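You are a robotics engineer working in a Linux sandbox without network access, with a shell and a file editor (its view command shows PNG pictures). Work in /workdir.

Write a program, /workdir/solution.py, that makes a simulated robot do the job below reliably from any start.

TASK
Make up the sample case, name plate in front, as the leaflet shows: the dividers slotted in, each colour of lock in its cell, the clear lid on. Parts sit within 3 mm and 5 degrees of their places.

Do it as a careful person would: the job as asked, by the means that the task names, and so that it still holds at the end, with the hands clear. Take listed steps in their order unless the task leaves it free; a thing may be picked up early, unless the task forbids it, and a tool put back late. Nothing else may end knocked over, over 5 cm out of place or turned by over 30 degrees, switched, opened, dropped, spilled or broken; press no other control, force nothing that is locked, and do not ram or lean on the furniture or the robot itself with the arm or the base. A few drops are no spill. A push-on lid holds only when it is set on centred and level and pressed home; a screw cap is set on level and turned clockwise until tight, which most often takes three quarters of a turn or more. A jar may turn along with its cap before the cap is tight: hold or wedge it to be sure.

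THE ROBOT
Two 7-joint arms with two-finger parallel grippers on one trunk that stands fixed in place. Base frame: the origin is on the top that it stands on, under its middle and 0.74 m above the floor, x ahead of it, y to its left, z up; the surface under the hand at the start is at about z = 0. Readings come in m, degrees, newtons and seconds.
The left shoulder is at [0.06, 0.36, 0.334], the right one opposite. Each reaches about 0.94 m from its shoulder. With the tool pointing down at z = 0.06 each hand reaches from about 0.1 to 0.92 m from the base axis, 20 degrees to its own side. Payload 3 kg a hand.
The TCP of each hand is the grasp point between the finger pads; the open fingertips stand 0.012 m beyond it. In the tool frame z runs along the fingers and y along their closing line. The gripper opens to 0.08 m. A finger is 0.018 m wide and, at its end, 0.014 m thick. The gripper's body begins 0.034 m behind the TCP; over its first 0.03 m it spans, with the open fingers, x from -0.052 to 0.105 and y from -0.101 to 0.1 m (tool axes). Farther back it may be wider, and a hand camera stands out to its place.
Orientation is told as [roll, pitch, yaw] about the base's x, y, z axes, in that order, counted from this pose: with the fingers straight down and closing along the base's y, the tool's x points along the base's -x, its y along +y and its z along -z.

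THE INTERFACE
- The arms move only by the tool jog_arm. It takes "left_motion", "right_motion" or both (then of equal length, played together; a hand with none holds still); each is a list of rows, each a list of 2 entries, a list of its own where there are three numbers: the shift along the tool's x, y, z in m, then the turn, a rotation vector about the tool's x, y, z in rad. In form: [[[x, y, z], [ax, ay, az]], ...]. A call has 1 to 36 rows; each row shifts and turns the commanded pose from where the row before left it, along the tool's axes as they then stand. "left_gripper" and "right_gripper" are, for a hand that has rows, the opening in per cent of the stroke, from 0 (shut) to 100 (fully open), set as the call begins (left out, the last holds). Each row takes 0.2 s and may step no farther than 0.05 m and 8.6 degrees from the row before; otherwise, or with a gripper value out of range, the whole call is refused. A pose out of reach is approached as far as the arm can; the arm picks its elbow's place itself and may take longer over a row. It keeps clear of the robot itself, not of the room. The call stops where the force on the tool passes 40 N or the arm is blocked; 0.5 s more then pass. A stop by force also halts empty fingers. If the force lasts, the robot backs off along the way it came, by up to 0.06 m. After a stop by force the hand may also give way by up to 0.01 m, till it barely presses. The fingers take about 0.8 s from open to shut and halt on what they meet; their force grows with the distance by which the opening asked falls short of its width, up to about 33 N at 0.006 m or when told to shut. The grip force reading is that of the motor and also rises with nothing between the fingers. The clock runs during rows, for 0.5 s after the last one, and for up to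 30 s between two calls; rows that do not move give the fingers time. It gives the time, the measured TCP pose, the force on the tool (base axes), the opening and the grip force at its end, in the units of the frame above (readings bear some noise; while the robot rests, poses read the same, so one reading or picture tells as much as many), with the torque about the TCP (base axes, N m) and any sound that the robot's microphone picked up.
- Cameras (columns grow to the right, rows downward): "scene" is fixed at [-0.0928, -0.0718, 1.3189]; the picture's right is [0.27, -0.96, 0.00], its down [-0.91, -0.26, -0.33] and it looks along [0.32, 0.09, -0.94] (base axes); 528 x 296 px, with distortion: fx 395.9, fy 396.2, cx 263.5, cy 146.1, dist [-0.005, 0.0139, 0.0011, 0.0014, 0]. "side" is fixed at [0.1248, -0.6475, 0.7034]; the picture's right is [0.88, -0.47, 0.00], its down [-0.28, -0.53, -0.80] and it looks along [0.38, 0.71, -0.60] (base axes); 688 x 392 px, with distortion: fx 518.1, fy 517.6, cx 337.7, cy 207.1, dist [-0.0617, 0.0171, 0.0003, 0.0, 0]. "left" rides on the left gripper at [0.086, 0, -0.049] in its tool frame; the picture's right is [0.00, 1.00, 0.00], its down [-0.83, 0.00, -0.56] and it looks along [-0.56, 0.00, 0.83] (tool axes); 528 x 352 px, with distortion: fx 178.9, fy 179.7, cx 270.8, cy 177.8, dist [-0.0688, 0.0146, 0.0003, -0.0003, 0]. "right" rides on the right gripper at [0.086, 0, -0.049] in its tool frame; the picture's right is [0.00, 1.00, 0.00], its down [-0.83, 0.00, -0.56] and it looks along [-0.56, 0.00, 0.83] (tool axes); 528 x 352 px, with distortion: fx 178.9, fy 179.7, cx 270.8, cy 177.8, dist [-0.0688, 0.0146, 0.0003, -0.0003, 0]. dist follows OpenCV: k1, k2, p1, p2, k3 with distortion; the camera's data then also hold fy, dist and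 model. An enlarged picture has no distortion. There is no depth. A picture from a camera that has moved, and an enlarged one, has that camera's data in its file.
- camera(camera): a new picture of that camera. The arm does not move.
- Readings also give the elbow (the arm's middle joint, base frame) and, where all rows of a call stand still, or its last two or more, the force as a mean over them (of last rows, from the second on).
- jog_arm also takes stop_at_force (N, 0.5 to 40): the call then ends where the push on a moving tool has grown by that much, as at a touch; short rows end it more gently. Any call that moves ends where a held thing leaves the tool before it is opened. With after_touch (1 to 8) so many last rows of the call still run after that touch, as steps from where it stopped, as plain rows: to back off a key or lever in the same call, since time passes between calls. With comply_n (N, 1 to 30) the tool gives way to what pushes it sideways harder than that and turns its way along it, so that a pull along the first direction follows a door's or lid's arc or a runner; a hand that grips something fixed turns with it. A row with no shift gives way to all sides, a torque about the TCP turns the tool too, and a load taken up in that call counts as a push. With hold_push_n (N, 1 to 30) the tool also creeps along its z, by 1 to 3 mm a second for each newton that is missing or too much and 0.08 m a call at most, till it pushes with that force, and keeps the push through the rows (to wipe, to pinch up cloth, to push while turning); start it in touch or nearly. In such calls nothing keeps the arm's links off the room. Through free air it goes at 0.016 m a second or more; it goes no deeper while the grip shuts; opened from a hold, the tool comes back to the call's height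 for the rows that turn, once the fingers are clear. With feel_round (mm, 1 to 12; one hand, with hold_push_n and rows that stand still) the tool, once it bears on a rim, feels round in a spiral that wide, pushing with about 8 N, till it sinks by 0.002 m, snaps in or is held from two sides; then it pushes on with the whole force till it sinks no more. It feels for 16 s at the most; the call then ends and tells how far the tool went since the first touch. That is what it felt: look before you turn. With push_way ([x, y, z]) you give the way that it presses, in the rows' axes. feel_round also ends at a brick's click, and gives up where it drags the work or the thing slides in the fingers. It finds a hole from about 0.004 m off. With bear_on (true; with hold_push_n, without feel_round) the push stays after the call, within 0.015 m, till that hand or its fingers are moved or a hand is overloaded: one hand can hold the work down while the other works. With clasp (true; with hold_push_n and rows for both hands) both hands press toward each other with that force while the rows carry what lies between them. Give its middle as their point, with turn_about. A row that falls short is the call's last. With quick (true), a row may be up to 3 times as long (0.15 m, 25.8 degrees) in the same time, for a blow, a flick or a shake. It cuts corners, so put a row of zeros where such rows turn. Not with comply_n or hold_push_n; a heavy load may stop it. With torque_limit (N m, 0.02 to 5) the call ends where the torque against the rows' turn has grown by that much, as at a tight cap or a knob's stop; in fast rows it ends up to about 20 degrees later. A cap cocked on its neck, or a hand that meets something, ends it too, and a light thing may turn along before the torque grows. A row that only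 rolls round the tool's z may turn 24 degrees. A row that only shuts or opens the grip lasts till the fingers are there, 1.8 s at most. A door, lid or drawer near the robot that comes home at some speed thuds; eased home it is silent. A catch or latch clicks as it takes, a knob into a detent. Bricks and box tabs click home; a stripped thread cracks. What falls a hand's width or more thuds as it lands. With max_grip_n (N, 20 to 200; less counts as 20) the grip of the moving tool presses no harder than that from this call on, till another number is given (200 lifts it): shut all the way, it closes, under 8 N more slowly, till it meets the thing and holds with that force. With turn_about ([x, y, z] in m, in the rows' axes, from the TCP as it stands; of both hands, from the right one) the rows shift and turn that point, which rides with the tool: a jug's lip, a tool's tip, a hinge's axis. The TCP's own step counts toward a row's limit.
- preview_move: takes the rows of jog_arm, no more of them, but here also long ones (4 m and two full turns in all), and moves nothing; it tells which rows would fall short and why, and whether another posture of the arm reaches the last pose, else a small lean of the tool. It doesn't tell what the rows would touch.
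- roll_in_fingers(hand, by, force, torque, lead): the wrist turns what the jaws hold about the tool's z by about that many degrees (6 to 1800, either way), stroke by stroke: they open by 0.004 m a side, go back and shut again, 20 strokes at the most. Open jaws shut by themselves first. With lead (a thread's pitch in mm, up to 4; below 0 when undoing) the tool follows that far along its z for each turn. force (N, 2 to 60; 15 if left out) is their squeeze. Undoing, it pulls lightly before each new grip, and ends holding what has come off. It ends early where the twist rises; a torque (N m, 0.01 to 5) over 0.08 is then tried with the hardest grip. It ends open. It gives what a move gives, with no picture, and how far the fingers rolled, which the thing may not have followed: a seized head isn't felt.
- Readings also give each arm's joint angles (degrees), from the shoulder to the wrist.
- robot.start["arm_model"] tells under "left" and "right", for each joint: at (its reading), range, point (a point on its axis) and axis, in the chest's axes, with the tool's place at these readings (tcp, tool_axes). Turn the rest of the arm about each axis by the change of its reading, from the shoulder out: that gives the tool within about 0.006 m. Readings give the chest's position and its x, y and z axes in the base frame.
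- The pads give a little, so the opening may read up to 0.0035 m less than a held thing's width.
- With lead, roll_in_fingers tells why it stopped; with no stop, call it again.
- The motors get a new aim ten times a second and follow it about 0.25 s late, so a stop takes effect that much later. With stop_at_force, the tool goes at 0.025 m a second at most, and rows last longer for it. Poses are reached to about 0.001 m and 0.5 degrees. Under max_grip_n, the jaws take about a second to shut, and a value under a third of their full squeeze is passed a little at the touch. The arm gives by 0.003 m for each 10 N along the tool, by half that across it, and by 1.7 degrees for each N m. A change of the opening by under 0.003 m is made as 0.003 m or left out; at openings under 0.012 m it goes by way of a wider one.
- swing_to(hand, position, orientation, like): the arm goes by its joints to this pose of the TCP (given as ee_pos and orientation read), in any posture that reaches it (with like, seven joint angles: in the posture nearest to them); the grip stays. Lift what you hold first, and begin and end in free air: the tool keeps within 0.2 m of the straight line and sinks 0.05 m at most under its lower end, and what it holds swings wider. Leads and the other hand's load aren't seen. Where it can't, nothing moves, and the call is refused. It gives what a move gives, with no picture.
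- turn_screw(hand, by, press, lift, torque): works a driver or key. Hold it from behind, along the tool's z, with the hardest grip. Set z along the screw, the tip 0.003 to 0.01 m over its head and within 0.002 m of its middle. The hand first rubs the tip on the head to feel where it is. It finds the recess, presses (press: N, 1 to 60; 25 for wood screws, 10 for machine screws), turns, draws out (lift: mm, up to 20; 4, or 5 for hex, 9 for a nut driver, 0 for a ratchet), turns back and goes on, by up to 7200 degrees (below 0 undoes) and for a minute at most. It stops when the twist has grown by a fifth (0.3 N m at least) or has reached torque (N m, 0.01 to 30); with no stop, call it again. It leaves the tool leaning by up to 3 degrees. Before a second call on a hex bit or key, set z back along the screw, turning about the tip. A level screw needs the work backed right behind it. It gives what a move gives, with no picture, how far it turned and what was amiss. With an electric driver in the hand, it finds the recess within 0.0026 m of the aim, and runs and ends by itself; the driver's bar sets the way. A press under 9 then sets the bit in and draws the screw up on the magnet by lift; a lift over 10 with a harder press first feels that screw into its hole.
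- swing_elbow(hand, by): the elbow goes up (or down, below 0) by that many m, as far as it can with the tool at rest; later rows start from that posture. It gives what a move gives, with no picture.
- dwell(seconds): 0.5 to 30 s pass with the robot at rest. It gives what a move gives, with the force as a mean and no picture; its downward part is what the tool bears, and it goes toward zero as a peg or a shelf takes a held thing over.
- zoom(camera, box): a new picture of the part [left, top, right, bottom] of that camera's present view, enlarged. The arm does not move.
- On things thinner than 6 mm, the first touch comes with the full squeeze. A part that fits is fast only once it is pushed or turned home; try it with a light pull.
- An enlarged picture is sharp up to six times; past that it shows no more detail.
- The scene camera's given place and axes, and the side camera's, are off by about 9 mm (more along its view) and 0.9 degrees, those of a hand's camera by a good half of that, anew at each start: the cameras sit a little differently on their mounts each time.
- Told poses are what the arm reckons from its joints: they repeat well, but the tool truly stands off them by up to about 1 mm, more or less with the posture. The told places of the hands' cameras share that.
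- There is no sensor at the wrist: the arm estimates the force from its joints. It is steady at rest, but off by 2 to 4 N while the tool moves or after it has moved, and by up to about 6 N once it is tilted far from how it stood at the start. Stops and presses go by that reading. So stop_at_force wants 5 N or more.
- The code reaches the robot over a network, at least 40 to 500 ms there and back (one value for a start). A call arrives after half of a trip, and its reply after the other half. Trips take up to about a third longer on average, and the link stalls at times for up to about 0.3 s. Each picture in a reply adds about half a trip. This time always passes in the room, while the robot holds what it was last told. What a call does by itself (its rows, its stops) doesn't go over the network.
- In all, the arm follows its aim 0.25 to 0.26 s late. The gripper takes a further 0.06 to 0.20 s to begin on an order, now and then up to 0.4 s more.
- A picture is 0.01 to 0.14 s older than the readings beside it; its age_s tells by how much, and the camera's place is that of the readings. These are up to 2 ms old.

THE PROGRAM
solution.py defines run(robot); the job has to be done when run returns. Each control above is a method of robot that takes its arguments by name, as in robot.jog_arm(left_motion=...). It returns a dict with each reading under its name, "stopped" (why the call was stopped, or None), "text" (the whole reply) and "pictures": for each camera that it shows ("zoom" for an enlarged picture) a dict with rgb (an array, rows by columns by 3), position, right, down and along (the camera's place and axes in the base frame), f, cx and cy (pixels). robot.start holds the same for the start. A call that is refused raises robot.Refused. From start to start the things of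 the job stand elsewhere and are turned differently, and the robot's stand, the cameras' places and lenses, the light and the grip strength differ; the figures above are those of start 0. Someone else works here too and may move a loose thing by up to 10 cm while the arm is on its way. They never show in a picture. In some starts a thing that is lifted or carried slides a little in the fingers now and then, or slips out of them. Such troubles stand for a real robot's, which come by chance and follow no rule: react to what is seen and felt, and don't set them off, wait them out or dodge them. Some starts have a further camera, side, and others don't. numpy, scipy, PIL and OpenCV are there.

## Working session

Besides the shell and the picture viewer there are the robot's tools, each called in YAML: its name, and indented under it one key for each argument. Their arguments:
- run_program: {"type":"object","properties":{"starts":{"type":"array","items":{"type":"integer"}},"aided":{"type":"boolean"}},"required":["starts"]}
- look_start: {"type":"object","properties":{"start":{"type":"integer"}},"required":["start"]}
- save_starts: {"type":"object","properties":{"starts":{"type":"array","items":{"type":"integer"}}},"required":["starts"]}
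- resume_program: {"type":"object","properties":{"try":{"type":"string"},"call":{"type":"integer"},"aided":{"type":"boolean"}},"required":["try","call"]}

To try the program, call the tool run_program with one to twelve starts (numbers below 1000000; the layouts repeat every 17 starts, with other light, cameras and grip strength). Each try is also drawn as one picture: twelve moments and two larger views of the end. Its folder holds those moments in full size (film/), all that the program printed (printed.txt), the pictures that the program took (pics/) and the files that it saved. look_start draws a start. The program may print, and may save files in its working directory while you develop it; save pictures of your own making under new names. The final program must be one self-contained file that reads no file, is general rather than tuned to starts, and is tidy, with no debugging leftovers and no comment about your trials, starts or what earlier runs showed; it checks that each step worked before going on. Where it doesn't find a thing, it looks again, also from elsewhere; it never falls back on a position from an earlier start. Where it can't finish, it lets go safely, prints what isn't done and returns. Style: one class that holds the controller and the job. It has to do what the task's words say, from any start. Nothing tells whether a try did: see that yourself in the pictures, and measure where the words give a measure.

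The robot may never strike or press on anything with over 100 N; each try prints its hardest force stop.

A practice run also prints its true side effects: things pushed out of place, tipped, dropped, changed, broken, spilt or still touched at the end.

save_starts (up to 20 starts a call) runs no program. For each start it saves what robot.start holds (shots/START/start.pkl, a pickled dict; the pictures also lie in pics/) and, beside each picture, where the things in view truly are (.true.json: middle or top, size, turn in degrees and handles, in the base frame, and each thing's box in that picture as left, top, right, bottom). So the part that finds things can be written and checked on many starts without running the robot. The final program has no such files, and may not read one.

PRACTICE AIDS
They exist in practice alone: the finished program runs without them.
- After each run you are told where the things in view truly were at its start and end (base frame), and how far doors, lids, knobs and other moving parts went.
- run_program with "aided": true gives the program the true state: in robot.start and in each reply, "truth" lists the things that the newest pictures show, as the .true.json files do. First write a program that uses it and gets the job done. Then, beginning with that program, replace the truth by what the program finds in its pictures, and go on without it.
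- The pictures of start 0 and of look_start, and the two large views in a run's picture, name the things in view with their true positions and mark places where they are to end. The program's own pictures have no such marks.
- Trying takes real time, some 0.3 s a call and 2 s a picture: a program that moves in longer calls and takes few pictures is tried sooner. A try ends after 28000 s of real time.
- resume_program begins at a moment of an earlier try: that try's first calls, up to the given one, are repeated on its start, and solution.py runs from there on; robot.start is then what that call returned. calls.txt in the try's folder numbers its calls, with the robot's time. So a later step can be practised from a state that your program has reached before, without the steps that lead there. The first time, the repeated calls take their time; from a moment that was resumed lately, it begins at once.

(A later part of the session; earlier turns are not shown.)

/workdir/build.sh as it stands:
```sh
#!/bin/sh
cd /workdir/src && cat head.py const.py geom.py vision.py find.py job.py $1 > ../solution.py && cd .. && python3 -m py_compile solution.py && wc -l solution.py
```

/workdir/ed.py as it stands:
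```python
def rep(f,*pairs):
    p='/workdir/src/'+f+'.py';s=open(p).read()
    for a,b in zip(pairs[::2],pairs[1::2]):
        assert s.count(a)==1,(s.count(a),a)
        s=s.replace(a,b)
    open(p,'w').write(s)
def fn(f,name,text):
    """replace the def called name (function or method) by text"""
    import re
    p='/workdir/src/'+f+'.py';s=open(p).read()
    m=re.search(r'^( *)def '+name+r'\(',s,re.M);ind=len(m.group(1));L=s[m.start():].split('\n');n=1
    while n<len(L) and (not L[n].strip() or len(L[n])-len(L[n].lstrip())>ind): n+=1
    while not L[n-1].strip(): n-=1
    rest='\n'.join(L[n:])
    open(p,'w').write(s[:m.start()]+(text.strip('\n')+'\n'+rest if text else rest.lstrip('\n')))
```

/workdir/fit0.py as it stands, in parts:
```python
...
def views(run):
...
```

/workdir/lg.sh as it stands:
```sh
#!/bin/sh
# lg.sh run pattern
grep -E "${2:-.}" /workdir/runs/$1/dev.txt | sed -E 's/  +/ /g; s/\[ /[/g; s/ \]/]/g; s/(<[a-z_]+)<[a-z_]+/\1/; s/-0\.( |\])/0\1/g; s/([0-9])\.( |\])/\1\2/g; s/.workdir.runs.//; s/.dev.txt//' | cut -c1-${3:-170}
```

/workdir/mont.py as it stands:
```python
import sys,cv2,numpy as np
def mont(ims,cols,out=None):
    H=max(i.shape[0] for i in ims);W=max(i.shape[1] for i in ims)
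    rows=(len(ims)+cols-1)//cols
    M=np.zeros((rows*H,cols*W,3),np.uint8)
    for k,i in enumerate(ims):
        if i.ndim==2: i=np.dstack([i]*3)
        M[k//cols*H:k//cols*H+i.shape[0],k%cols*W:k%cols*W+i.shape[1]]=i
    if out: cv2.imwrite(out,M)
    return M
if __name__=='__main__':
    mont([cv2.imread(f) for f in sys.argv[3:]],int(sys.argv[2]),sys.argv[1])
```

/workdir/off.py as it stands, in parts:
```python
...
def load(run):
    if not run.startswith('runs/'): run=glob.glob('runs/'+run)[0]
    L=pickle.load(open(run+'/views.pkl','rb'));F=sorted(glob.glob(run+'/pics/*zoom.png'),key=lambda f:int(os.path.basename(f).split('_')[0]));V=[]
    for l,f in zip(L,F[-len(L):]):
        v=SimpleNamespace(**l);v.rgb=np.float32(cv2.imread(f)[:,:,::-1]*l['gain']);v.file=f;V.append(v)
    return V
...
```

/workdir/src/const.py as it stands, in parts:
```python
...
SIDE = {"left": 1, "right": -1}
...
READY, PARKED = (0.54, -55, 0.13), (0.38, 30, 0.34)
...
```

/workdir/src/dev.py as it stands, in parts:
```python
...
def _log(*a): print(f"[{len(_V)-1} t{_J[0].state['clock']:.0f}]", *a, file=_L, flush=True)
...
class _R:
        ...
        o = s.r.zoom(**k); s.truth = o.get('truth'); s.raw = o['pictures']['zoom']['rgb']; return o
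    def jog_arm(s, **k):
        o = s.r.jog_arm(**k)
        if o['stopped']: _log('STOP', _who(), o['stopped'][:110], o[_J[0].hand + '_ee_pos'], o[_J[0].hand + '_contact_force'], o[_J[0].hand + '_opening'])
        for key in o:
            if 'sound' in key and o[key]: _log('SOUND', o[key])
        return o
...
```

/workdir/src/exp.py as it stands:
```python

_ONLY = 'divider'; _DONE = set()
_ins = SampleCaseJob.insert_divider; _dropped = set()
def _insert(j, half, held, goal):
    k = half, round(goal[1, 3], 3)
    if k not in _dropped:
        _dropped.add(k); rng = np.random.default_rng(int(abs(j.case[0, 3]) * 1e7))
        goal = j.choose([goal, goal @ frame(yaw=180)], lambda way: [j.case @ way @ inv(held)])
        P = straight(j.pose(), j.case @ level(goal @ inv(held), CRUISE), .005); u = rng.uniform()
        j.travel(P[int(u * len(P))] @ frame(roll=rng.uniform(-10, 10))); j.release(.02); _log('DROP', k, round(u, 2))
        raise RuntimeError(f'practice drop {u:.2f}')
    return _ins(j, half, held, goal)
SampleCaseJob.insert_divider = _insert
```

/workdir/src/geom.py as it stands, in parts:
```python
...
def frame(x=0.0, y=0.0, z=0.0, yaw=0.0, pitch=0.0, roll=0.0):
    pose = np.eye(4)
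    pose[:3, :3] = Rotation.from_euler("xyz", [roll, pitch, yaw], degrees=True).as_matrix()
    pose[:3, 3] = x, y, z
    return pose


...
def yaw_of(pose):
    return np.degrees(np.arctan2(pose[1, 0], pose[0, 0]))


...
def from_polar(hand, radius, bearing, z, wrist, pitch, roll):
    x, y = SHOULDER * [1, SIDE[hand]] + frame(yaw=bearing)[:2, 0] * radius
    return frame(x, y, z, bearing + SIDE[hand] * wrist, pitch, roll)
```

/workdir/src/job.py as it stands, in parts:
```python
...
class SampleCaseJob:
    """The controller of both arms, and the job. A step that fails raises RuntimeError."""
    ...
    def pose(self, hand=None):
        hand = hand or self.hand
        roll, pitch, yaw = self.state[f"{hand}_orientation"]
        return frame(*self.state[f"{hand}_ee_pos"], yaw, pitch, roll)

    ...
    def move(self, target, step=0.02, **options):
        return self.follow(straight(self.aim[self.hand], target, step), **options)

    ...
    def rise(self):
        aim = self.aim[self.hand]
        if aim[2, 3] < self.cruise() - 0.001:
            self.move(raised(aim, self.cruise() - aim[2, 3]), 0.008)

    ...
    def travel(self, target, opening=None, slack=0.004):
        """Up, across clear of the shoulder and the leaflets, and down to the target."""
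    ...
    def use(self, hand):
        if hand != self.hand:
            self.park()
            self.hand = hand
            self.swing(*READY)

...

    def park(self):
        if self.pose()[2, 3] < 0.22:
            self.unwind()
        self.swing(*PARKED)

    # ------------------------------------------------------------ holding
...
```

run_program:
  starts: [17,19,21,26]
  aided: true

```text
start 17: the program ran to its end; ended at 692 s after 186 calls; force stops 0; side effects: none; picture: runs/044_start17/film.png
truly, at the start (base frame, m): sample case middle [0.29, -0.077, 0.019], turned -104.0 degrees; long divider middle [0.488, 0.178, 0.017], turned -76.0 degrees; short divider middle [0.395, 0.155, 0.017], turned -76.0 degrees; short divider middle [0.426, 0.163, 0.017], turned -76.0 degrees; short divider middle [0.457, 0.17, 0.017], turned -76.0 degrees; red sample lock middle [0.5, -0.02, 0.009], turned -81.0 degrees; orange sample lock middle [0.426, -0.084, 0.009], turned -99.0 degrees; yellow sample lock middle [0.495, -0.176, 0.009], turned 24.0 degrees; green sample lock middle [0.427, 0.046, 0.009], turned 40.0 degrees; blue sample lock middle [0.426, -0.189, 0.009], turned -102.0 degrees; purple sample lock middle [0.5, -0.105, 0.009], turned -86.0 degrees; white sample lock middle [0.425, -0.017, 0.009], turned -81.0 degrees; black sample lock middle [0.495, 0.055, 0.009], turned -94.0 degrees; clear case lid middle [0.274, 0.222, 0.012], turned -75.0 degrees; large spring middle [0.43, -0.283, 0.021], turned -90.0 degrees; large spring middle [0.43, -0.329, 0.021], turned -90.0 degrees
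truly, at the end (base frame, m): sample case middle [0.29, -0.077, 0.019], turned -104.0 degrees; long divider middle [0.486, 0.163, 0.012], turned -78.0 degrees; short divider middle [0.401, 0.167, 0.017], turned -81.0 degrees; short divider middle [0.433, 0.169, 0.017], turned -81.0 degrees; short divider middle [0.465, 0.173, 0.017], turned -80.0 degrees; red sample lock middle [0.5, -0.02, 0.009], turned -81.0 degrees; orange sample lock middle [0.426, -0.084, 0.009], turned -99.0 degrees; yellow sample lock middle [0.495, -0.176, 0.009], turned 24.0 degrees; green sample lock middle [0.427, 0.046, 0.009], turned 40.0 degrees; blue sample lock middle [0.426, -0.189, 0.009], turned -102.0 degrees; purple sample lock middle [0.5, -0.105, 0.009], turned -86.0 degrees; white sample lock middle [0.425, -0.017, 0.009], turned -81.0 degrees; black sample lock middle [0.495, 0.055, 0.009], turned -94.0 degrees; clear case lid middle [0.271, 0.222, 0.012], turned -76.0 degrees; large spring middle [0.43, -0.467, 0.021], turned -90.0 degrees; large plunger middle [0.49, -0.511, 0.023], turned -90.0 degrees
slot in divider 1: practice drop 0.06
slot in divider 1: the fingers did not get hold of the fallen divider
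slot in divider 1: the fingers did not get hold of the fallen divider
slot in divider 1: the divider has fallen too near the leaflet
slot in divider 1: the fingers did not get hold of the fallen divider
slot in divider 1: the divider has fallen too near the leaflet
slot in divider 1: the divider has fallen too near the leaflet
slot in divider 1: the divider has fallen too near the leaflet
slot in divider 1: the divider has fallen too near the leaflet
slot in divider 1: the divider has fallen too near the leaflet
Not done: slot in divider 1, slot in divider 2, slot in divider 3, slot in divider 4, lay in the red lock, lay in the orange lock, lay in the yellow lock, lay in the green lock, lay in the blue lock, lay in the purple lock, lay in the white lock, lay in the black lock, put the lid on.
13 worst mm 314.4 deg 144 tilt 64

start 19: the program ran to its end; ended at 932 s after 332 calls; force stops 0; side effects: none; picture: runs/044_start19/film.png
truly, at the start (base frame, m): sample case middle [0.273, -0.037, 0.019], turned -85.0 degrees; long divider middle [0.474, 0.185, 0.017], turned -107.0 degrees; short divider middle [0.382, 0.213, 0.017], turned -107.0 degrees; short divider middle [0.413, 0.204, 0.017], turned -107.0 degrees; short divider middle [0.444, 0.194, 0.017], turned -107.0 degrees; red sample lock middle [0.496, -0.006, 0.009], turned 97.0 degrees; orange sample lock middle [0.344, -0.192, 0.009], turned -128.0 degrees; yellow sample lock middle [0.494, -0.136, 0.009], turned -95.0 degrees; green sample lock middle [0.402, 0.042, 0.009], turned -84.0 degrees; blue sample lock middle [0.43, -0.079, 0.009], turned -61.0 degrees; purple sample lock middle [0.418, -0.17, 0.009], turned -58.0 degrees; white sample lock middle [0.409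, -0.017, 0.009], turned -92.0 degrees; black sample lock middle [0.489, 0.064, 0.009], turned -93.0 degrees; clear case lid middle [0.223, 0.205, 0.012], turned -94.0 degrees; sample leaflet middle [0.648, 0.112, 0.133], turned -90.0 degrees; divider holder middle [0.428, 0.199, 0.007], turned -107.0 degrees
truly, at the end (base frame, m): sample case middle [0.274, -0.036, 0.019], turned -85.0 degrees; long divider middle [0.275, -0.036, 0.018], turned -85.0 degrees; short divider middle [0.271, 0.008, 0.018], turned -176.0 degrees; short divider middle [0.274, -0.036, 0.018], turned 5.0 degrees; short divider middle [0.279, -0.081, 0.018], turned -176.0 degrees; red sample lock middle [0.496, -0.006, 0.009], turned 97.0 degrees; orange sample lock middle [0.344, -0.192, 0.009], turned -128.0 degrees; yellow sample lock middle [0.494, -0.136, 0.009], turned -95.0 degrees; green sample lock middle [0.402, 0.042, 0.009], turned -84.0 degrees; blue sample lock middle [0.43, -0.079, 0.009], turned -61.0 degrees; purple sample lock middle [0.418, -0.17, 0.009], turned -58.0 degrees; white sample lock middle [0.409, -0.017, 0.009], turned -92.0 degrees; black sample lock middle [0.489, 0.064, 0.009], turned -93.0 degrees; clear case lid middle [0.223, 0.205, 0.012], turned -94.0 degrees; large spring middle [0.43, -0.467, 0.021], turned -90.0 degrees; large plunger middle [0.49, -0.511, 0.023], turned -90.0 degrees
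slot in divider 1: practice drop 0.02
slot in divider 2: practice drop 0.20
slot in divider 2: it slipped out of the fingers
slot in divider 3: practice drop 0.61
slot in divider 3: the divider did not stay on the rim
slot in divider 3: the divider did not stay on the rim
slot in divider 4: practice drop 0.02
The case is made up.
13 worst mm 293.3 deg 178 tilt 0

start 21: the program ran to its end; ended at 1050 s after 365 calls; force stops 2, the hardest at 40 N; side effects: none; picture: runs/044_start21/film.png
truly, at the start (base frame, m): sample case middle [0.222, -0.012, 0.019], turned 103.0 degrees; long divider middle [0.446, 0.246, 0.017], turned -96.0 degrees; short divider middle [0.35, 0.256, 0.017], turned -96.0 degrees; short divider middle [0.382, 0.253, 0.017], turned -96.0 degrees; short divider middle [0.414, 0.249, 0.017], turned -96.0 degrees; red sample lock middle [0.445, 0.024, 0.009], turned -99.0 degrees; orange sample lock middle [0.379, -0.025, 0.009], turned -92.0 degrees; yellow sample lock middle [0.374, -0.163, 0.009], turned -88.0 degrees; green sample lock middle [0.383, 0.138, 0.009], turned -110.0 degrees; blue sample lock middle [0.274, -0.162, 0.009], turned -64.0 degrees; purple sample lock middle [0.384, -0.074, 0.009], turned -97.0 degrees; white sample lock middle [0.355, 0.065, 0.009], turned -104.0 degrees; black sample lock middle [0.45, 0.107, 0.009], turned -84.0 degrees; clear case lid middle [0.24, 0.259, 0.012], turned -93.0 degrees; lock leaflet middle [0.589, -0.37, 0.133], turned -90.0 degrees; sample leaflet middle [0.598, 0.095, 0.133], turned -89.0 degrees
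truly, at the end (base frame, m): sample case middle [0.221, -0.011, 0.019], turned -91.0 degrees; long divider middle [0.248, 0.022, 0.037], turned -92.0 degrees; short divider middle [0.328, 0.256, 0.017], turned -96.0 degrees; short divider middle [0.36, 0.254, 0.017], turned -96.0 degrees; short divider middle [0.392, 0.251, 0.017], turned -96.0 degrees; red sample lock middle [0.445, 0.024, 0.009], turned -99.0 degrees; orange sample lock middle [0.379, -0.025, 0.009], turned -92.0 degrees; yellow sample lock middle [0.374, -0.163, 0.009], turned -88.0 degrees; green sample lock middle [0.383, 0.138, 0.009], turned -110.0 degrees; blue sample lock middle [0.274, -0.162, 0.009], turned -64.0 degrees; purple sample lock middle [0.384, -0.074, 0.009], turned -97.0 degrees; white sample lock middle [0.355, 0.065, 0.009], turned -104.0 degrees; black sample lock middle [0.45, 0.107, 0.009], turned -84.0 degrees; clear case lid middle [0.24, 0.259, 0.012], turned -93.0 degrees; large plunger middle [0.44, -0.461, 0.023], turned -90.0 degrees; return spring middle [0.41, -0.675, 0.023], turned -90.0 degrees
slot in divider 1: practice drop 0.88
slot in divider 1: the left hand does not get there
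slot in divider 1: the left hand does not get there
slot in divider 1: the left hand does not get there
slot in divider 1: the divider is nowhere to be seen
slot in divider 1: the divider is nowhere to be seen
slot in divider 1: it found no way there; nothing moved
slot in divider 1: it found no way there; nothing moved
slot in divider 1: the divider is nowhere to be seen
slot in divider 1: the divider is nowhere to be seen
Not done: slot in divider 1, slot in divider 2, slot in divider 3, slot in divider 4, lay in the red lock, lay in the orange lock, lay in the yellow lock, lay in the green lock, lay in the blue lock, lay in the purple lock, lay in the white lock, lay in the black lock, put the lid on.
13 worst mm 319.3 deg 85 tilt 12

start 26: the program ran to its end; ended at 1609 s after 488 calls; force stops 0; side effects: none; picture: runs/044_start26/film.png
truly, at the start (base frame, m): sample case middle [0.226, 0.009, 0.019], turned -85.0 degrees; long divider middle [0.459, 0.283, 0.017], turned -95.0 degrees; short divider middle [0.364, 0.292, 0.017], turned -95.0 degrees; short divider middle [0.396, 0.289, 0.017], turned -95.0 degrees; short divider middle [0.428, 0.286, 0.017], turned -95.0 degrees; red sample lock middle [0.444, 0.038, 0.009], turned -82.0 degrees; orange sample lock middle [0.308, -0.132, 0.009], turned -77.0 degrees; yellow sample lock middle [0.385, -0.032, 0.009], turned -74.0 degrees; green sample lock middle [0.38, 0.116, 0.009], turned -82.0 degrees; blue sample lock middle [0.418, -0.111, 0.009], turned -71.0 degrees; purple sample lock middle [0.453, -0.029, 0.009], turned -93.0 degrees; white sample lock middle [0.352, 0.046, 0.009], turned -97.0 degrees; black sample lock middle [0.39, 0.188, 0.009], turned -99.0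 degrees; clear case lid middle [0.22, 0.251, 0.012], turned -108.0 degrees; lock leaflet middle [0.589, -0.37, 0.133], turned -90.0 degrees; large spring middle [0.38, -0.233, 0.021], turned -90.0 degrees
truly, at the end (base frame, m): sample case middle [0.226, 0.01, 0.019], turned -85.0 degrees; long divider middle [0.227, 0.009, 0.018], turned 95.0 degrees; short divider middle [0.223, 0.054, 0.018], turned 5.0 degrees; short divider middle [0.226, 0.009, 0.018], turned 5.0 degrees; short divider middle [0.231, -0.035, 0.018], turned 5.0 degrees; red sample lock middle [0.444, 0.038, 0.009], turned -82.0 degrees; orange sample lock middle [0.308, -0.132, 0.009], turned -77.0 degrees; yellow sample lock middle [0.385, -0.032, 0.009], turned -74.0 degrees; green sample lock middle [0.38, 0.116, 0.009], turned -82.0 degrees; blue sample lock middle [0.418, -0.111, 0.009], turned -71.0 degrees; purple sample lock middle [0.453, -0.029, 0.009], turned -93.0 degrees; white sample lock middle [0.352, 0.046, 0.009], turned -97.0 degrees; black sample lock middle [0.393, 0.185, 0.009], turned -101.0 degrees; clear case lid middle [0.223, 0.251, 0.012], turned -108.0 degrees; large plunger middle [0.44, -0.461, 0.023], turned -90.0 degrees; return spring middle [0.41, -0.675, 0.023], turned -90.0 degrees
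slot in divider 1: practice drop 0.22
slot in divider 1: the fingers did not get hold of the fallen divider
slot in divider 1: the fingers did not get hold of the fallen divider
slot in divider 1: the fingers did not get hold of the fallen divider
slot in divider 2: practice drop 0.07
slot in divider 2: the fingers did not get hold of the fallen divider
slot in divider 3: practice drop 0.17
slot in divider 4: practice drop 0.35
slot in divider 4: the divider is not where it was
slot in divider 4: the fingers did not get hold of the fallen divider
slot in divider 4: the fingers did not get hold of it
The case is made up.
13 worst mm 310.5 deg 23 tilt 0
```

```bash
cd /workdir; for s in 21; do ./lg.sh 044_start$s 'stray|pinch|handed|STOP|STEP|TROUBLE|hand_over|shelve|DROP|seated' 260 | grep -v "as much as" | grep -v "refit_case" | tail -n +4 | cut -c1-260 | head -36; done; ./lg.sh 044_start19 'stray|pinch|handed|STOP|TROUBLE|hand_over|shelve|DROP' 170 | grep -v "as much as" | grep -v refit_case
```

```text
[20 t242] DROP (0.0915, np.float64(0.0)) 0.88
[20 t242] TROUBLE practice drop 0.88 right 
[21 t250] fit divider_seated<slot_divider divider [2.7 0 -16.1 0 0.6 0] 0.66 err [-26.6 -30.3 -35.1] 1.5 tilt 12
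[22 t255] stray False []
[23 t262] stray (array([241.6, 13.4, -5.9, 90.8]), np.False_, 0) [([0.248, 0.022, 0.037], -92.0, 12)]
[24 t270] stray False []
[25 t282] stray False []
[30 t328] TROUBLE the left hand does not get there left (array([433.5, -60 , 331.1, 0 , 34.3, 0]), array([-79 , 121.6, -54 , 0.1, -0.2, -0.1]), [3.3, -8.9, 32.5, 126.1, 23.0, 91.0, 28.4])
[31 t336] fit divider_seated<slot_divider divider [-0.6 0 -16 0 0.3 0] 0.55 err [-26.4 -34.2 -35] 1.5 tilt 12
[32 t341] stray False []
[33 t351] stray False []
[34 t361] stray False []
[40 t406] TROUBLE the left hand does not get there left (array([323.5, -150 , 331.1, 0 , 34.3, 0]), array([11.5, 53.5, 7 , 31.6, -23.7, -102.4]), [-32.1, -29.2, 82.0, 119.7, 31.3, 68.1, -70.0])
[41 t415] fit divider_seated<slot_divider divider [2.3 0 -11.9 0 -5 0] 0.45 err [-26.6 -32.4 -30.9] 1.5 tilt 12
[42 t420] stray False []
[43 t429] stray (array([240.4, 8.2, -13 , 90.7]), np.False_, 0) [([0.248, 0.022, 0.037], -92.0, 12)]
[44 t438] stray False []
[45 t444] stray False []
[51 t488] TROUBLE the left hand does not get there left (array([280 , -193.5, 331.1, 26.8, 26.8, -87.1]), array([-61.7, 37.5, -43 , 15.1, -32 , -49.5]), [32.6, -0.6, 29.0, 119.4, 0.4, 61.2, -79.6])
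[52 t496] fit divider_seated<slot_divider divider [0.7 0 -12.5 0 -6.1 0] 0.42 err [-26.5 -34.3 -31.5] 1.5 tilt 12
[53 t501] stray False []
[54 t510] stray False []
[55 t518] stray False []
[63 t568] TROUBLE the divider is nowhere to be seen right 
[64 t577] fit divider_seated<slot_divider divider [0.1 0 -15.4 0 0.3 0] 0.67 err [-26.3 -32.7 -34.4] 1.5 tilt 12
[65 t582] stray False []
[66 t590] stray False []
[67 t604] stray False []
[75 t668] TROUBLE the divider is nowhere to be seen right 
[76 t678] fit divider_seated<slot_divider divider [3.7 0 -16.3 0 1.8 0] 0.60 err [-26.3 -28.7 -35.3] 1.5 tilt 12
[77 t682] stray (array([252.9, 43.5, -10.5, 86.9]), np.False_, 0) []
[78 t689] stray False []
[79 t698] stray (array([241.4, 13.3, -5.8, 90.9]), np.False_, 0) [([0.248, 0.022, 0.037], -92.0, 12)]
[80 t705] stray False []
[81 t716] stray False []
[87 t764] TROUBLE it found no way there; nothing moved left 
[15 t143] DROP (0.0915, np.float64(0.0)) 0.02
[15 t143] TROUBLE practice drop 0.02 right 
[17 t154] stray False []
[18 t164] stray False []
[19 t180] stray False []
[26 t270] DROP (0.0635, np.float64(0.045)) 0.2
[26 t270] TROUBLE practice drop 0.20 right 
[28 t281] stray (array([356.1, 169.6, 3.3, -117.9]), np.True_, -3) [([0.345, 0.175, 0.004], -118.0, 97)]
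[29 t287] stray (array([356 , 168.8, 5 , -117.7]), np.True_, -2) [([0.345, 0.175, 0.004], -118.0, 97)]
[29 t311] feel pinch<shelve 5.4 [0.3 -0.4 5.4 0 0 -0.1] [0.6, 0.4, 0.2]
[29 t313] pinch right 0.0229
[29 t316] STOP follow<travel stopped in row 10 (right hand): the held thing left the tool; the commanded pose is now the measured one [0.2952, 0.0234, 0.1201] [0.5, 2.3, 
[29 t322] TROUBLE it slipped out of the fingers right 
[31 t334] stray (array([316.2, 72.1, 38 , -10.1]), np.True_, 1) [([0.314, 0.06, 0.039], 170.0, 90)]
[32 t343] stray (array([315.5, 72.3, 39.1, -9.6]), np.True_, 0) [([0.314, 0.06, 0.039], 170.0, 90)]
[32 t365] feel pinch<shelve 7.6 [-0.5 -0.4 7.6 0.1 0.1 0] [1.2, -0.8, -0.2]
[32 t366] pinch right 0.0226
[33 t384] feel shelve<retrieve_divider 5.7 [0.9 0 5.7 -0.1 -0.2 0] [-0.3, -0.7, 0.5]
[34 t390] stray (array([322.7, 48.2, 40.1, -40.9]), np.True_, 1) [([0.315, 0.039, 0.039], 139.0, 90)]
[35 t399] stray (array([323.1, 48.8, 38.6, -40.9]), np.True_, 0) [([0.315, 0.039, 0.039], 139.0, 90)]
[35 t418] feel grasp<hand_over 0.8 [0.1 -0.5 0.8 -0.1 -0.2 -0.1] [0.7, 0.9, 3.0]
[35 t453] handed to left 0.0022 [119.2, -29.1, -83.2, 140.4, 27.6, 20.2, -173.7]
[40 t516] DROP (0.0635, np.float64(0.0)) 0.61
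[40 t516] TROUBLE practice drop 0.61 left 
[42 t529] stray (array([322.6, 59.3, -8.6, 31.9]), np.False_, 0) [([0.324, 0.05, 0.049], -149.0, 7)]
[43 t537] stray (array([325.4, 50 , 35.1, 30.4]), np.False_, 0) [([0.324, 0.05, 0.049], -149.0, 7)]
[43 t555] feel pinch<shelve 0.5 [0.2 -0.2 0.5 0 0.1 0] [0.2, 0.0, 0.8]
[43 t557] pinch left 0.0025
[44 t575] feel shelve<retrieve_divider 13.9 [0.1 -0.2 13.9 0 0.2 0.1] [0.2, -1.3, 1.2]
[45 t581] stray (array([315 , 40.4, 36.7, 139.7]), np.False_, 0) [([0.314, 0.041, 0.05], 140.0, 0)]
[46 t590] stray (array([274.8, 5.6, -14.1, 4.5]), np.False_, 0) [([0.271, 0.008, 0.018], -176.0, 0)]
[46 t590] TROUBLE the divider did not stay on the rim left 
[48 t613] stray (array([315.3, 37.3, 44.5, 139.8]), np.False_, 0) [([0.314, 0.041, 0.05], 140.0, 0)]
[49 t624] stray (array([314 , 40.8, 37.7, 139.7]), np.False_, 0) [([0.314, 0.041, 0.05], 140.0, 0)]
[49 t641] feel pinch<shelve 0.6 [0 0 0.6 -0.1 0.2 0] [-1.6, -0.9, -0.7]
[49 t643] pinch left 0.0022
[50 t664] feel shelve<retrieve_divider 12.3 [0.2 0 12.3 0.1 0 0.1] [-1.8, -2.8, -0.4]
[51 t670] stray (array([315 , 40 , 37.3, 139.6]), np.False_, 0) [([0.315, 0.041, 0.05], -40.0, 0)]
[52 t680] stray (array([274.1, 5.5, -14.2, 4.5]), np.False_, 0) [([0.271, 0.008, 0.018], -176.0, 0)]
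[52 t680] TROUBLE the divider did not stay on the rim left 
[54 t702] stray (array([356.3, 12.2, 23.2, 139.6]), np.False_, 0) []
[55 t710] stray (array([314.8, 41.2, 46.1, 139.6]), np.False_, 0) [([0.315, 0.041, 0.05], -40.0, 0)]
[55 t732] feel pinch<shelve 1.4 [0.1 -0.3 1.4 -0.1 0.2 -0.1] [-0.1, 0.3, 1.3]
[55 t735] pinch left 0.0019
[56 t755] feel shelve<retrieve_divider 26.5 [0 0.5 26.5 0 0 0.1] [1.0, -0.2, -0.2]
[57 t760] stray (array([314.3, 41.8, 37.4, 139.6]), np.False_, 0) [([0.314, 0.042, 0.05], 140.0, 0)]
[58 t771] stray (array([314.9, 42.5, 37.5, 139.7]), np.False_, 0) [([0.314, 0.042, 0.05], 140.0, 0)]
[64 t850] DROP (0.0635, np.float64(-0.045)) 0.02
[64 t850] TROUBLE practice drop 0.02 left 
[66 t864] stray False []
[67 t872] stray False []
[68 t880] stray False []
```

```bash
cd /workdir; ./lg.sh 044_start21 'STOP|TROUBLE' 300 | grep -v "as much as" | tail -6; grep -n -i -B3 -A2 "stop\|refus" runs/044_start21/calls.txt | tail -40
```

```text
[63 t568] TROUBLE the divider is nowhere to be seen right 
[75 t668] TROUBLE the divider is nowhere to be seen right 
[87 t764] TROUBLE it found no way there; nothing moved left 
[98 t844] TROUBLE it found no way there; nothing moved left 
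[110 t936] TROUBLE the divider is nowhere to be seen right 
[123 t1046] TROUBLE the divider is nowhere to be seen right 
```

View /workdir/runs/044_start21/film.png

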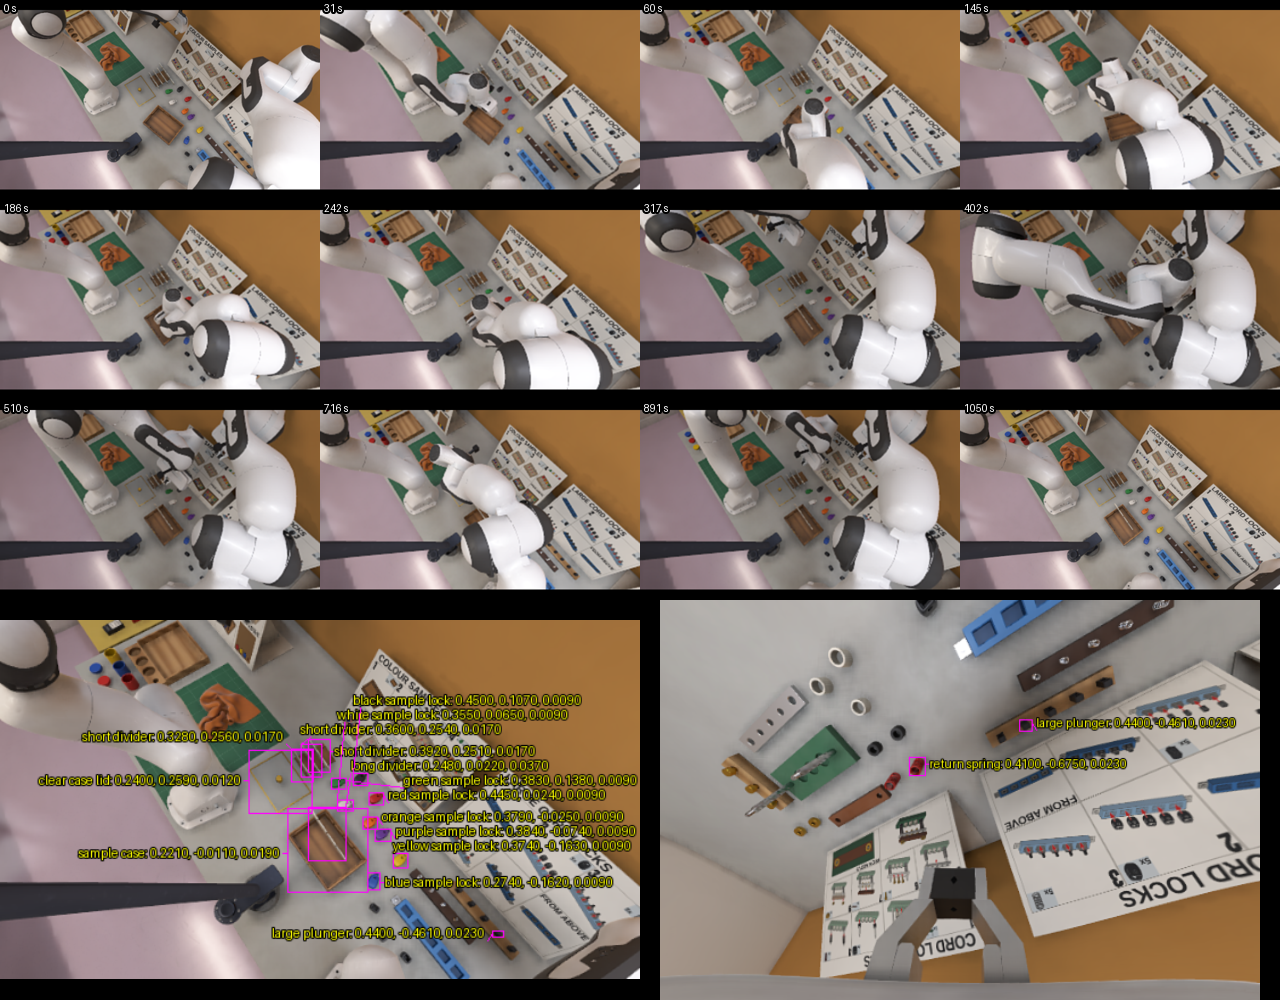

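```bash
cd /workdir; python3 - <<'E'
L=[l.split() for l in open('runs/044_start21/calls.txt') if l[0].isdigit()]
print(' '.join(f"{b[0]}@{b[1]}:{float(b[1])-float(a[1]):.1f}" + ('z' if a[3]=='zoom' else '') for a,b in zip(L,L[1:]) if b[3]=='swing_to'))
E
head -3 runs/044_start21/calls.txt; python3 - <<'E'
from off import *
V=pickle.load(open('runs/044_start21/views.pkl','rb'))
for i in list(range(56,64))+list(range(68,76))+list(range(84,89))+list(range(95,111))+list(range(116,124)): print(i,V[i]['side'],V[i]['hand'][:3,3],round(yaw_of(V[i]['hand'])),end=' | ')
E
```

```text
2@3.0:1.9 3@4.7:1.7 17@36.8:0.8 18@39.9:3.1 19@42.6:2.7 38@117.3:1.4 95@246.4:1.5 114@308.9:3.2z 115@311.5:2.6 125@332.7:0.9 153@411.8:3.0 182@492.7:1.2 204@556.7:4.5z 205@558.8:2.1 211@573.9:0.9 228@629.7:3.9z 229@632.4:2.7 237@656.6:4.7z 238@658.7:2.1 244@673.9:0.8 265@741.1:2.9z 266@744.9:3.8 275@773.5:1.2 300@854.2:1.2 322@925.0:5.2z 323@927.1:2.1 329@942.9:0.8 348@1008.1:3.5z 349@1009.6:1.5 357@1035.0:5.3z 358@1037.1:2.1 363@1050.3:3.9z
1 1.1 s dwell
2 3.0 s swing_to
3 4.7 s swing_to
56 left [0.42 0.25 0.16] -6 | 57 left [0.42 0.25 0.21] -6 | 58 left [0.43 0.2  0.33] 0 | 59 left [0.34 0.33 0.33] 0 | 60 left [0.32 0.08 0.33] 0 | 61 left [ 0.35 -0.06  0.33] 180 | 62 right [ 0.32 -0.15  0.33] 0 | 63 right [ 0.43 -0.3   0.33] 0 | 68 right [0.42 0.25 0.16] -6 | 69 right [0.42 0.25 0.21] -6 | 70 right [0.43 0.2  0.33] 0 | 71 left [0.34 0.33 0.33] 0 | 72 left [0.32 0.08 0.33] 0 | 73 left [ 0.35 -0.06  0.33] 180 | 74 right [ 0.32 -0.15  0.33] 0 | 75 right [ 0.43 -0.3   0.33] 0 | 84 right [0.43 0.2  0.33] 0 | 85 left [0.34 0.33 0.33] 0 | 86 left [0.32 0.08 0.33] 0 | 87 left [ 0.35 -0.06  0.33] 180 | 88 left [0.2  0.01 0.13] -45 | 95 left [0.43 0.2  0.33] 0 | 96 left [0.34 0.33 0.33] 0 | 97 left [0.32 0.08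 0.33] 0 | 98 left [ 0.35 -0.06  0.33] 180 | 99 left [0.2  0.01 0.13] -46 | 100 left [ 0.27 -0.01  0.21] 0 | 101 left [0.34 0.12 0.21] 0 | 102 left [0.42 0.25 0.21] 0 | 103 left [0.42 0.25 0.16] -6 | 104 left [0.42 0.25 0.21] -6 | 105 left [0.43 0.2  0.33] 0 | 106 left [0.34 0.33 0.33] 0 | 107 left [0.32 0.08 0.33] 0 | 108 left [ 0.35 -0.06  0.33] 180 | 109 right [ 0.32 -0.15  0.33] 0 | 110 right [ 0.43 -0.3   0.33] 0 | 116 right [0.42 0.25 0.16] -6 | 117 right [0.42 0.25 0.21] -6 | 118 right [0.43 0.2  0.33] 0 | 119 left [0.34 0.33 0.33] 0 | 120 left [0.32 0.08 0.33] 0 | 121 left [ 0.35 -0.06  0.33] -180 | 122 right [ 0.32 -0.15  0.33] 0 | 123 right [ 0.43 -0.3   0.33] 0 | 
```

```bash
cd /workdir; sed -n 113,126p runs/044_start21/calls.txt; cp src/exp.py src/exp_slip.py; cat > src/exp2.py <<'E'

def run(robot):
    j = SampleCaseJob(_R(robot)); _J.append(j); j.hand = 'left'
    j.state.update(robot.dwell(seconds=.5)); j.aim = {h: j.pose(h) for h in SIDE}
    print(j.state['left_ee_pos'], j.state['left_joint angles'], j.state['left_elbow'], j.state['right_ee_pos'], j.state['right_elbow'])
    j.move(frame(.4335, -.06, .331, 0, 34.25), .03)
    print(j.state['text'][:900])
E
./build.sh "dev.py exp2.py"
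```

```text
113 305.7 s zoom
114 308.9 s swing_to
115 311.5 s swing_to
116 316.6 s jog_arm
117 316.7 s zoom
118 321.9 s jog_arm
119 322.0 s zoom
120 325.3 s jog_arm
121 326.1 s jog_arm
122 326.9 s jog_arm
123 327.6 s jog_arm
124 331.8 s jog_arm
125 332.7 s swing_to
126 336.3 s jog_arm
1769 solution.py
```

resume_program:
  try: "044_start21"
  call: 119

```text
start 21: the program ran to its end; ended at 325 s after 2 calls; force stops 0; side effects: none; picture: runs/045_start21/film.png
truly, at the start (base frame, m): sample case middle [0.222, -0.012, 0.019], turned 103.0 degrees; long divider middle [0.446, 0.246, 0.017], turned -96.0 degrees; short divider middle [0.35, 0.256, 0.017], turned -96.0 degrees; short divider middle [0.382, 0.253, 0.017], turned -96.0 degrees; short divider middle [0.414, 0.249, 0.017], turned -96.0 degrees; red sample lock middle [0.445, 0.024, 0.009], turned -99.0 degrees; orange sample lock middle [0.379, -0.025, 0.009], turned -92.0 degrees; yellow sample lock middle [0.374, -0.163, 0.009], turned -88.0 degrees; green sample lock middle [0.383, 0.138, 0.009], turned -110.0 degrees; blue sample lock middle [0.274, -0.162, 0.009], turned -64.0 degrees; purple sample lock middle [0.384, -0.074, 0.009], turned -97.0 degrees; white sample lock middle [0.355, 0.065, 0.009], turned -104.0 degrees; black sample lock middle [0.45, 0.107, 0.009], turned -84.0 degrees; clear case lid middle [0.24, 0.259, 0.012], turned -93.0 degrees; lock leaflet middle [0.589, -0.37, 0.133], turned -90.0 degrees; sample leaflet middle [0.598, 0.095, 0.133], turned -89.0 degrees
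truly, at the end (base frame, m): sample case middle [0.221, -0.011, 0.019], turned -91.0 degrees; long divider middle [0.248, 0.022, 0.037], turned -92.0 degrees; short divider middle [0.328, 0.256, 0.017], turned -96.0 degrees; short divider middle [0.36, 0.254, 0.017], turned -96.0 degrees; short divider middle [0.392, 0.251, 0.017], turned -96.0 degrees; red sample lock middle [0.445, 0.024, 0.009], turned -99.0 degrees; orange sample lock middle [0.379, -0.025, 0.009], turned -92.0 degrees; yellow sample lock middle [0.374, -0.163, 0.009], turned -88.0 degrees; green sample lock middle [0.383, 0.138, 0.009], turned -110.0 degrees; blue sample lock middle [0.274, -0.162, 0.009], turned -64.0 degrees; purple sample lock middle [0.384, -0.074, 0.009], turned -97.0 degrees; white sample lock middle [0.355, 0.065, 0.009], turned -104.0 degrees; black sample lock middle [0.45, 0.107, 0.009], turned -84.0 degrees; clear case lid middle [0.24, 0.259, 0.012], turned -93.0 degrees; sample leaflet middle [0.598, 0.095, 0.133], turned -89.0 degrees; divider holder middle [0.376, 0.253, 0.007], turned -96.0 degrees
[0.3241, 0.0795, 0.331] [3.1, -13.1, 31.5, 129.9, 24.0, 91.7, 26.2] [0.055, 0.3171, 0.658] [0.5583, 0.0143, 0.361] [0.239, -0.264, 0.59]
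clock: 324.6
left_ee_pos: [0.3377, 0.0627, 0.3308]
left_orientation: [0.0, 34.0, -0.1]
left_contact_force: [-0.2, 2.0, 0.2]
left_moment: [-0.14, 0.03, 0.4]
left_opening: 0.0
left_finger_force: 26.5
left_joint angles: [3.2, -9.0, 32.5, 126.3, 23.1, 91.0, 28.3]
left_elbow: [0.0769, 0.3148, 0.657]
left hand out of reach, approached as far as the arm can: row 1 (row 1: the arm would meet the other arm; short by 0.007 m and 0.0 degrees)
right_ee_pos: [0.5583, 0.0143, 0.361]
right_orientation: [3.8, 24.7, -7.1]
right_contact_force: [0.0, -0.7, 0.8]
right_moment: [-0.06, -0.07, -0.22]
right_opening: 0.0
right_finger_force: 25.5
right_joint angles: [25.1, 23.9, 7.4, 80.7, 15.4, 92.5, 38.7]
right_elbow: [0.239, -0.264, 0.59]
left joints allow a turn about the tool's z of: [240.0, -90.0]
chest position: [-0.0, -0.0, 0.3341]
chest axes: [[1.0, 0.0, 0.0], [0.0, 1.0, 0.0], [0.0, 0.0, 1.0]]
stops so f
```

```bash
cd /workdir; python3 - <<'E'
from ed import *
fn('job','swing','''
    def swing(self, rest):
        """Goes by the joints to a resting place, with the elbow up and a little outward."""
        hand, side = self.hand, SIDE[self.hand]
        pose = resting_pose(hand, rest)
        self.state.update(self.robot.swing_to(
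            hand=hand, position=pose[:3, 3].tolist(), orientation=[0, 0, float(yaw_of(pose))],
            like=[side * (rest[1] + 25), 10, side * -25, 130, 0, 40, 0]))
        self.aim[hand] = self.pose() if self.state["stopped"] else pose
        if self.state["stopped"]:
            raise RuntimeError(f"the {hand} arm was stopped: {self.state['stopped']}")
''')
fn('job','unwind','''
    def unwind(self, rest=READY):
        """Takes out the lean that the elbow gathers as the hand goes to and fro."""
        self.rise()
        self.travel(resting_pose(self.hand, rest), slack=1.0)
        self.swing(rest)
''')
fn('job','park','''
    def park(self):
        self.unwind(READY if self.pose()[2, 3] < 0.22 else PARKED)
        self.swing(PARKED)
''')
rep('job','self.swing(*READY)','self.swing(READY)')
s=open('src/geom.py').read()
s+='''

def resting_pose(hand, rest):
    radius, outward, z = rest
    return from_polar(hand, radius, SIDE[hand] * outward, z, 0, 0, 0)
'''
open('src/geom.py','w').write(s)
rep('dev','''    def jog_arm(s, **k):''','''    def swing_to(s, **k):
        o = s.r.swing_to(**k)
        if o['stopped']: _log('STOP swing', o['stopped'][:110], o[_J[0].hand + '_ee_pos'])
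        return o
    def jog_arm(s, **k):''')
E
for s in 17 26; do ./lg.sh 044_start$s 'stray|pinch|handed|STOP|TROUBLE|hand_over|shelve|DROP|take_divider<retr' 170 | grep -v "as much as" | grep -v refit_case | sed 's/array//; s/np\.//' | head -$((s==17?22:70)); done
```

```text
[17 t189] DROP (0.0915, float64(0.0)) 0.06
[17 t189] TROUBLE practice drop 0.06 right 
[19 t202] stray False []
[20 t213] stray (([436.1, 146.4, 23 , 100.8]), True_, 0) [([0.45, 0.156, 0.013], -79.0, 54)]
[21 t227] stray (([440.9, 147.6, -7.5, 100.9]), True_, 0) [([0.45, 0.156, 0.013], -79.0, 54)]
[21 t253] feel pinch<shelve 46.2 [0.1 -0.7 46.2 0.1 0.2 0.1] [0.6, -1.6, 1.8]
[21 t255] pinch right 0.0
[21 t257] TROUBLE the fingers did not get hold of the fallen divider right 
[23 t270] stray False []
[24 t280] stray False []
[25 t291] stray (([451.3, 157.1, 10.1, 102.5]), True_, 0) [([0.462, 0.159, 0.012], -77.0, 60), ([0.438, 0.168, 0.017], -77.0, 0)]
[26 t305] stray (([452.4, 150.1, -0.5, 102.5]), True_, 0) [([0.462, 0.159, 0.012], -77.0, 60)]
[26 t331] feel pinch<shelve 39.7 [-0.6 0.3 39.7 0 0 0.1] [2.1, 0.2, 0.2]
[26 t334] pinch right 0.0
[26 t335] TROUBLE the fingers did not get hold of the fallen divider right 
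[28 t348] stray False []
[29 t357] stray (([456.3, 148.1, 30.9, 101.4]), True_, -2) []
[30 t371] stray (([465.5, 154.9, 2.5, 102.8]), True_, 4) [([0.476, 0.162, 0.012], -77.0, 63)]
[30 t371] TROUBLE the divider has fallen too near the leaflet right 
[32 t396] stray False []
[33 t406] stray (([455.3, 143.9, 35.2, 101.4]), True_, -2) []
[34 t420] stray (([465.3, 154.8, 3.8, 102.9]), True_, 5) [([0.476, 0.162, 0.012], -77.0, 63)]
[17 t199] DROP (0.0915, float64(0.0)) 0.22
[17 t199] TROUBLE practice drop 0.22 left 
[19 t214] stray (([370.1, 215.1, 27.6, -98.6]), True_, -3) [([0.362, 0.222, 0.016], -98.0, 118)]
[20 t224] stray False []
[21 t239] stray (([370.3, 221.4, 34.4, -93.2]), True_, -23) [([0.362, 0.222, 0.016], -98.0, 118)]
[22 t247] stray False []
[23 t264] stray (([374.9, 223.1, -11.6, -97.7]), True_, 0) [([0.362, 0.222, 0.016], -98.0, 118)]
[24 t271] stray (([384.1, 313.7, 49.6, -96.1]), True_, 0) []
[24 t300] feel pinch<shelve 0.2 [0.1 -0.3 0.2 -0.1 0 -0.1] [-1.2, -0.4, 1.0]
[24 t303] pinch right 0.0
[24 t304] TROUBLE the fingers did not get hold of the fallen divider right 
[26 t318] stray (([374.3, 218.1, 18.2, -99]), True_, -2) [([0.362, 0.222, 0.016], -98.0, 118)]
[27 t327] stray (([375.1, 228 , -3.9, -97.6]), True_, -6) [([0.362, 0.222, 0.016], -98.0, 118)]
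[27 t353] feel pinch<shelve 35.5 [0.5 0.3 35.5 -0.1 0 0.2] [-0.5, 0.2, -0.2]
[27 t355] pinch right 0.0
[27 t357] TROUBLE the fingers did not get hold of the fallen divider right 
[29 t370] stray False []
[30 t378] stray (([371.3, 220.7, 11.3, -101.5]), True_, -5) [([0.359, 0.223, 0.011], -101.0, 90)]
[31 t386] stray (([371.1, 219.9, 11.5, -101.5]), True_, -7) [([0.359, 0.223, 0.011], -101.0, 90)]
[31 t412] feel pinch<shelve 23.4 [0.5 -0.6 23.4 -0.1 0 0] [-0.1, 0.4, 1.1]
[31 t414] pinch right 0.0
[31 t416] TROUBLE the fingers did not get hold of the fallen divider right 
[33 t430] stray False []
[34 t439] stray False []
[35 t463] stray (([375.4, 220 , 14 , -100.5]), True_, -7) [([0.363, 0.222, 0.011], -101.0, 90)]
[36 t471] stray (([375.1, 219 , 12 , -100.8]), True_, -8) [([0.363, 0.222, 0.011], -101.0, 90)]
[36 t498] feel pinch<shelve 7.3 [0.4 0.1 7.3 0 0 0.1] [1.1, 0.6, -1.2]
[36 t500] pinch left 0.0228
[37 t520] feel shelve<retrieve_divider 1.0 [-0.8 0.4 1 0.1 0.1 0.1] [0.4, 0.0, 1.9]
[38 t527] stray (([275.6, 96.7, 48.9, -40.3]), True_, 1) [([0.265, 0.09, 0.039], -40.0, 90)]
[39 t537] stray (([273.2, 99.4, 40 , -40.3]), True_, 0) [([0.265, 0.09, 0.039], -40.0, 90)]
[39 t562] feel grasp<hand_over -0.2 [0 0.4 -0.2 0.3 0.1 0.1] [2.1, 0.7, 1.3]
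[39 t595] handed to right 0.0023 [20.1, -17.6, 22.0, 150.8, 77.6, 38.6, -18.9]
[44 t676] DROP (0.0635, float64(0.045)) 0.07
[44 t676] TROUBLE practice drop 0.07 right 
[46 t691] stray False []
[47 t699] stray (([313.6, 277.1, -0.8, -105]), True_, -8) [([0.302, 0.277, 0.01], -104.0, 106)]
[48 t704] stray (([314.2, 276.4, -0.1, -104.3]), True_, -2) [([0.302, 0.277, 0.01], -104.0, 106)]
[48 t727] feel pinch<shelve 23.5 [0.3 0 23.5 0 0 -0.1] [-2.0, 0.9, 0.6]
[48 t729] pinch right 0.0
[48 t731] TROUBLE the fingers did not get hold of the fallen divider right 
[50 t745] stray False []
[51 t753] stray (([308.8, 276.5, 3.7, -103.1]), True_, 0) [([0.297, 0.278, 0.006], -103.0, 95)]
[52 t759] stray (([309.2, 275.1, 6.2, -103.1]), True_, -1) [([0.297, 0.278, 0.006], -103.0, 95)]
[52 t782] feel pinch<shelve 7.8 [-0.1 1 7.8 0.2 0 -0.1] [-1.5, 1.4, 0.2]
[52 t784] pinch right 0.0228
[53 t807] feel shelve<retrieve_divider 5.8 [-0.9 -1 5.8 -0.2 0.2 0] [-2.4, 0.3, 1.5]
[54 t816] stray (([275.5, 96.5, 40.5, -40.2]), True_, 4) [([0.268, 0.087, 0.039], -40.0, 90)]
[55 t821] stray (([276 , 96.6, 39 , -40.2]), True_, 0) [([0.268, 0.087, 0.039], -40.0, 90)]
[55 t840] feel grasp<hand_over 0.8 [-0.2 0.2 0.8 0.2 -0.1 0.3] [-1.7, 0.7, 2.1]
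[55 t877] handed to left 0.0023 [118.7, -31.1, -83.2, 141.2, 23.4, 18.9, -170.8]
[60 t955] DROP (0.0635, float64(0.0)) 0.17
[60 t955] TROUBLE practice drop 0.17 right 
[62 t968] stray (([229.4, -11.4, 26.9, 94.8]), False_, 0) []
[63 t976] stray False []
[64 t987] stray (([336.5, 236.9, 12.6, -110.9]), True_, -6) [([0.324, 0.241, 0.011], -111.0, 87)]
[65 t993] stray (([336.6, 236.5, 11.8, -111]), True_, -9) [([0.324, 0.241, 0.011], -111.0, 87)]
[65 t1013] feel pinch<shelve -0.8 [-0.1 0.2 -0.8 -0.2 -0.2 0] [-0.9, 0.7, 1.9]
[65 t1015] pinch right 0.0232
[66 t1037] feel shelve<retrieve_divider 6.0 [0.3 0.2 6 0 0 -0.1] [-1.7, 0.1, 0.8]
[67 t1047] stray (([274.8, 97.9, 39.5, -40.6]), True_, 0) [([0.267, 0.089, 0.039], -41.0, 90)]
[68 t1052] stray (([275.1, 98.3, 39.8, -40.7]), True_, 0) [([0.267, 0.089, 0.039], -41.0, 90)]
[68 t1074] feel grasp<hand_over 0.9 [-0.1 0.3 0.9 0.2 0.2 0.1] [-1.5, 0.3, 1.6]
[68 t1109] handed to left 0.0023 [118.5, -30.7, -82.8, 141.3, 23.0, 19.1, -170.4]
[73 t1178] DROP (0.0635, float64(-0.045)) 0.35
[73 t1178] TROUBLE practice drop 0.35 left 
[75 t1193] stray (([330.9, 170.4, 1.5, 54.5]), False_, 0) [([0.331, 0.171, 0.012], -126.0, 0)]
[76 t1203] stray (([332 , 170.2, 0.5, 54.5]), False_, 0) [([0.331, 0.171, 0.012], -126.0, 0)]
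[76 t1224] feel pinch<shelve -0.6 [-0.1 0 -0.6 0.1 0.2 0] [0.5, 0.8, 0.5]
[76 t1226] pinch left 0.0027
```

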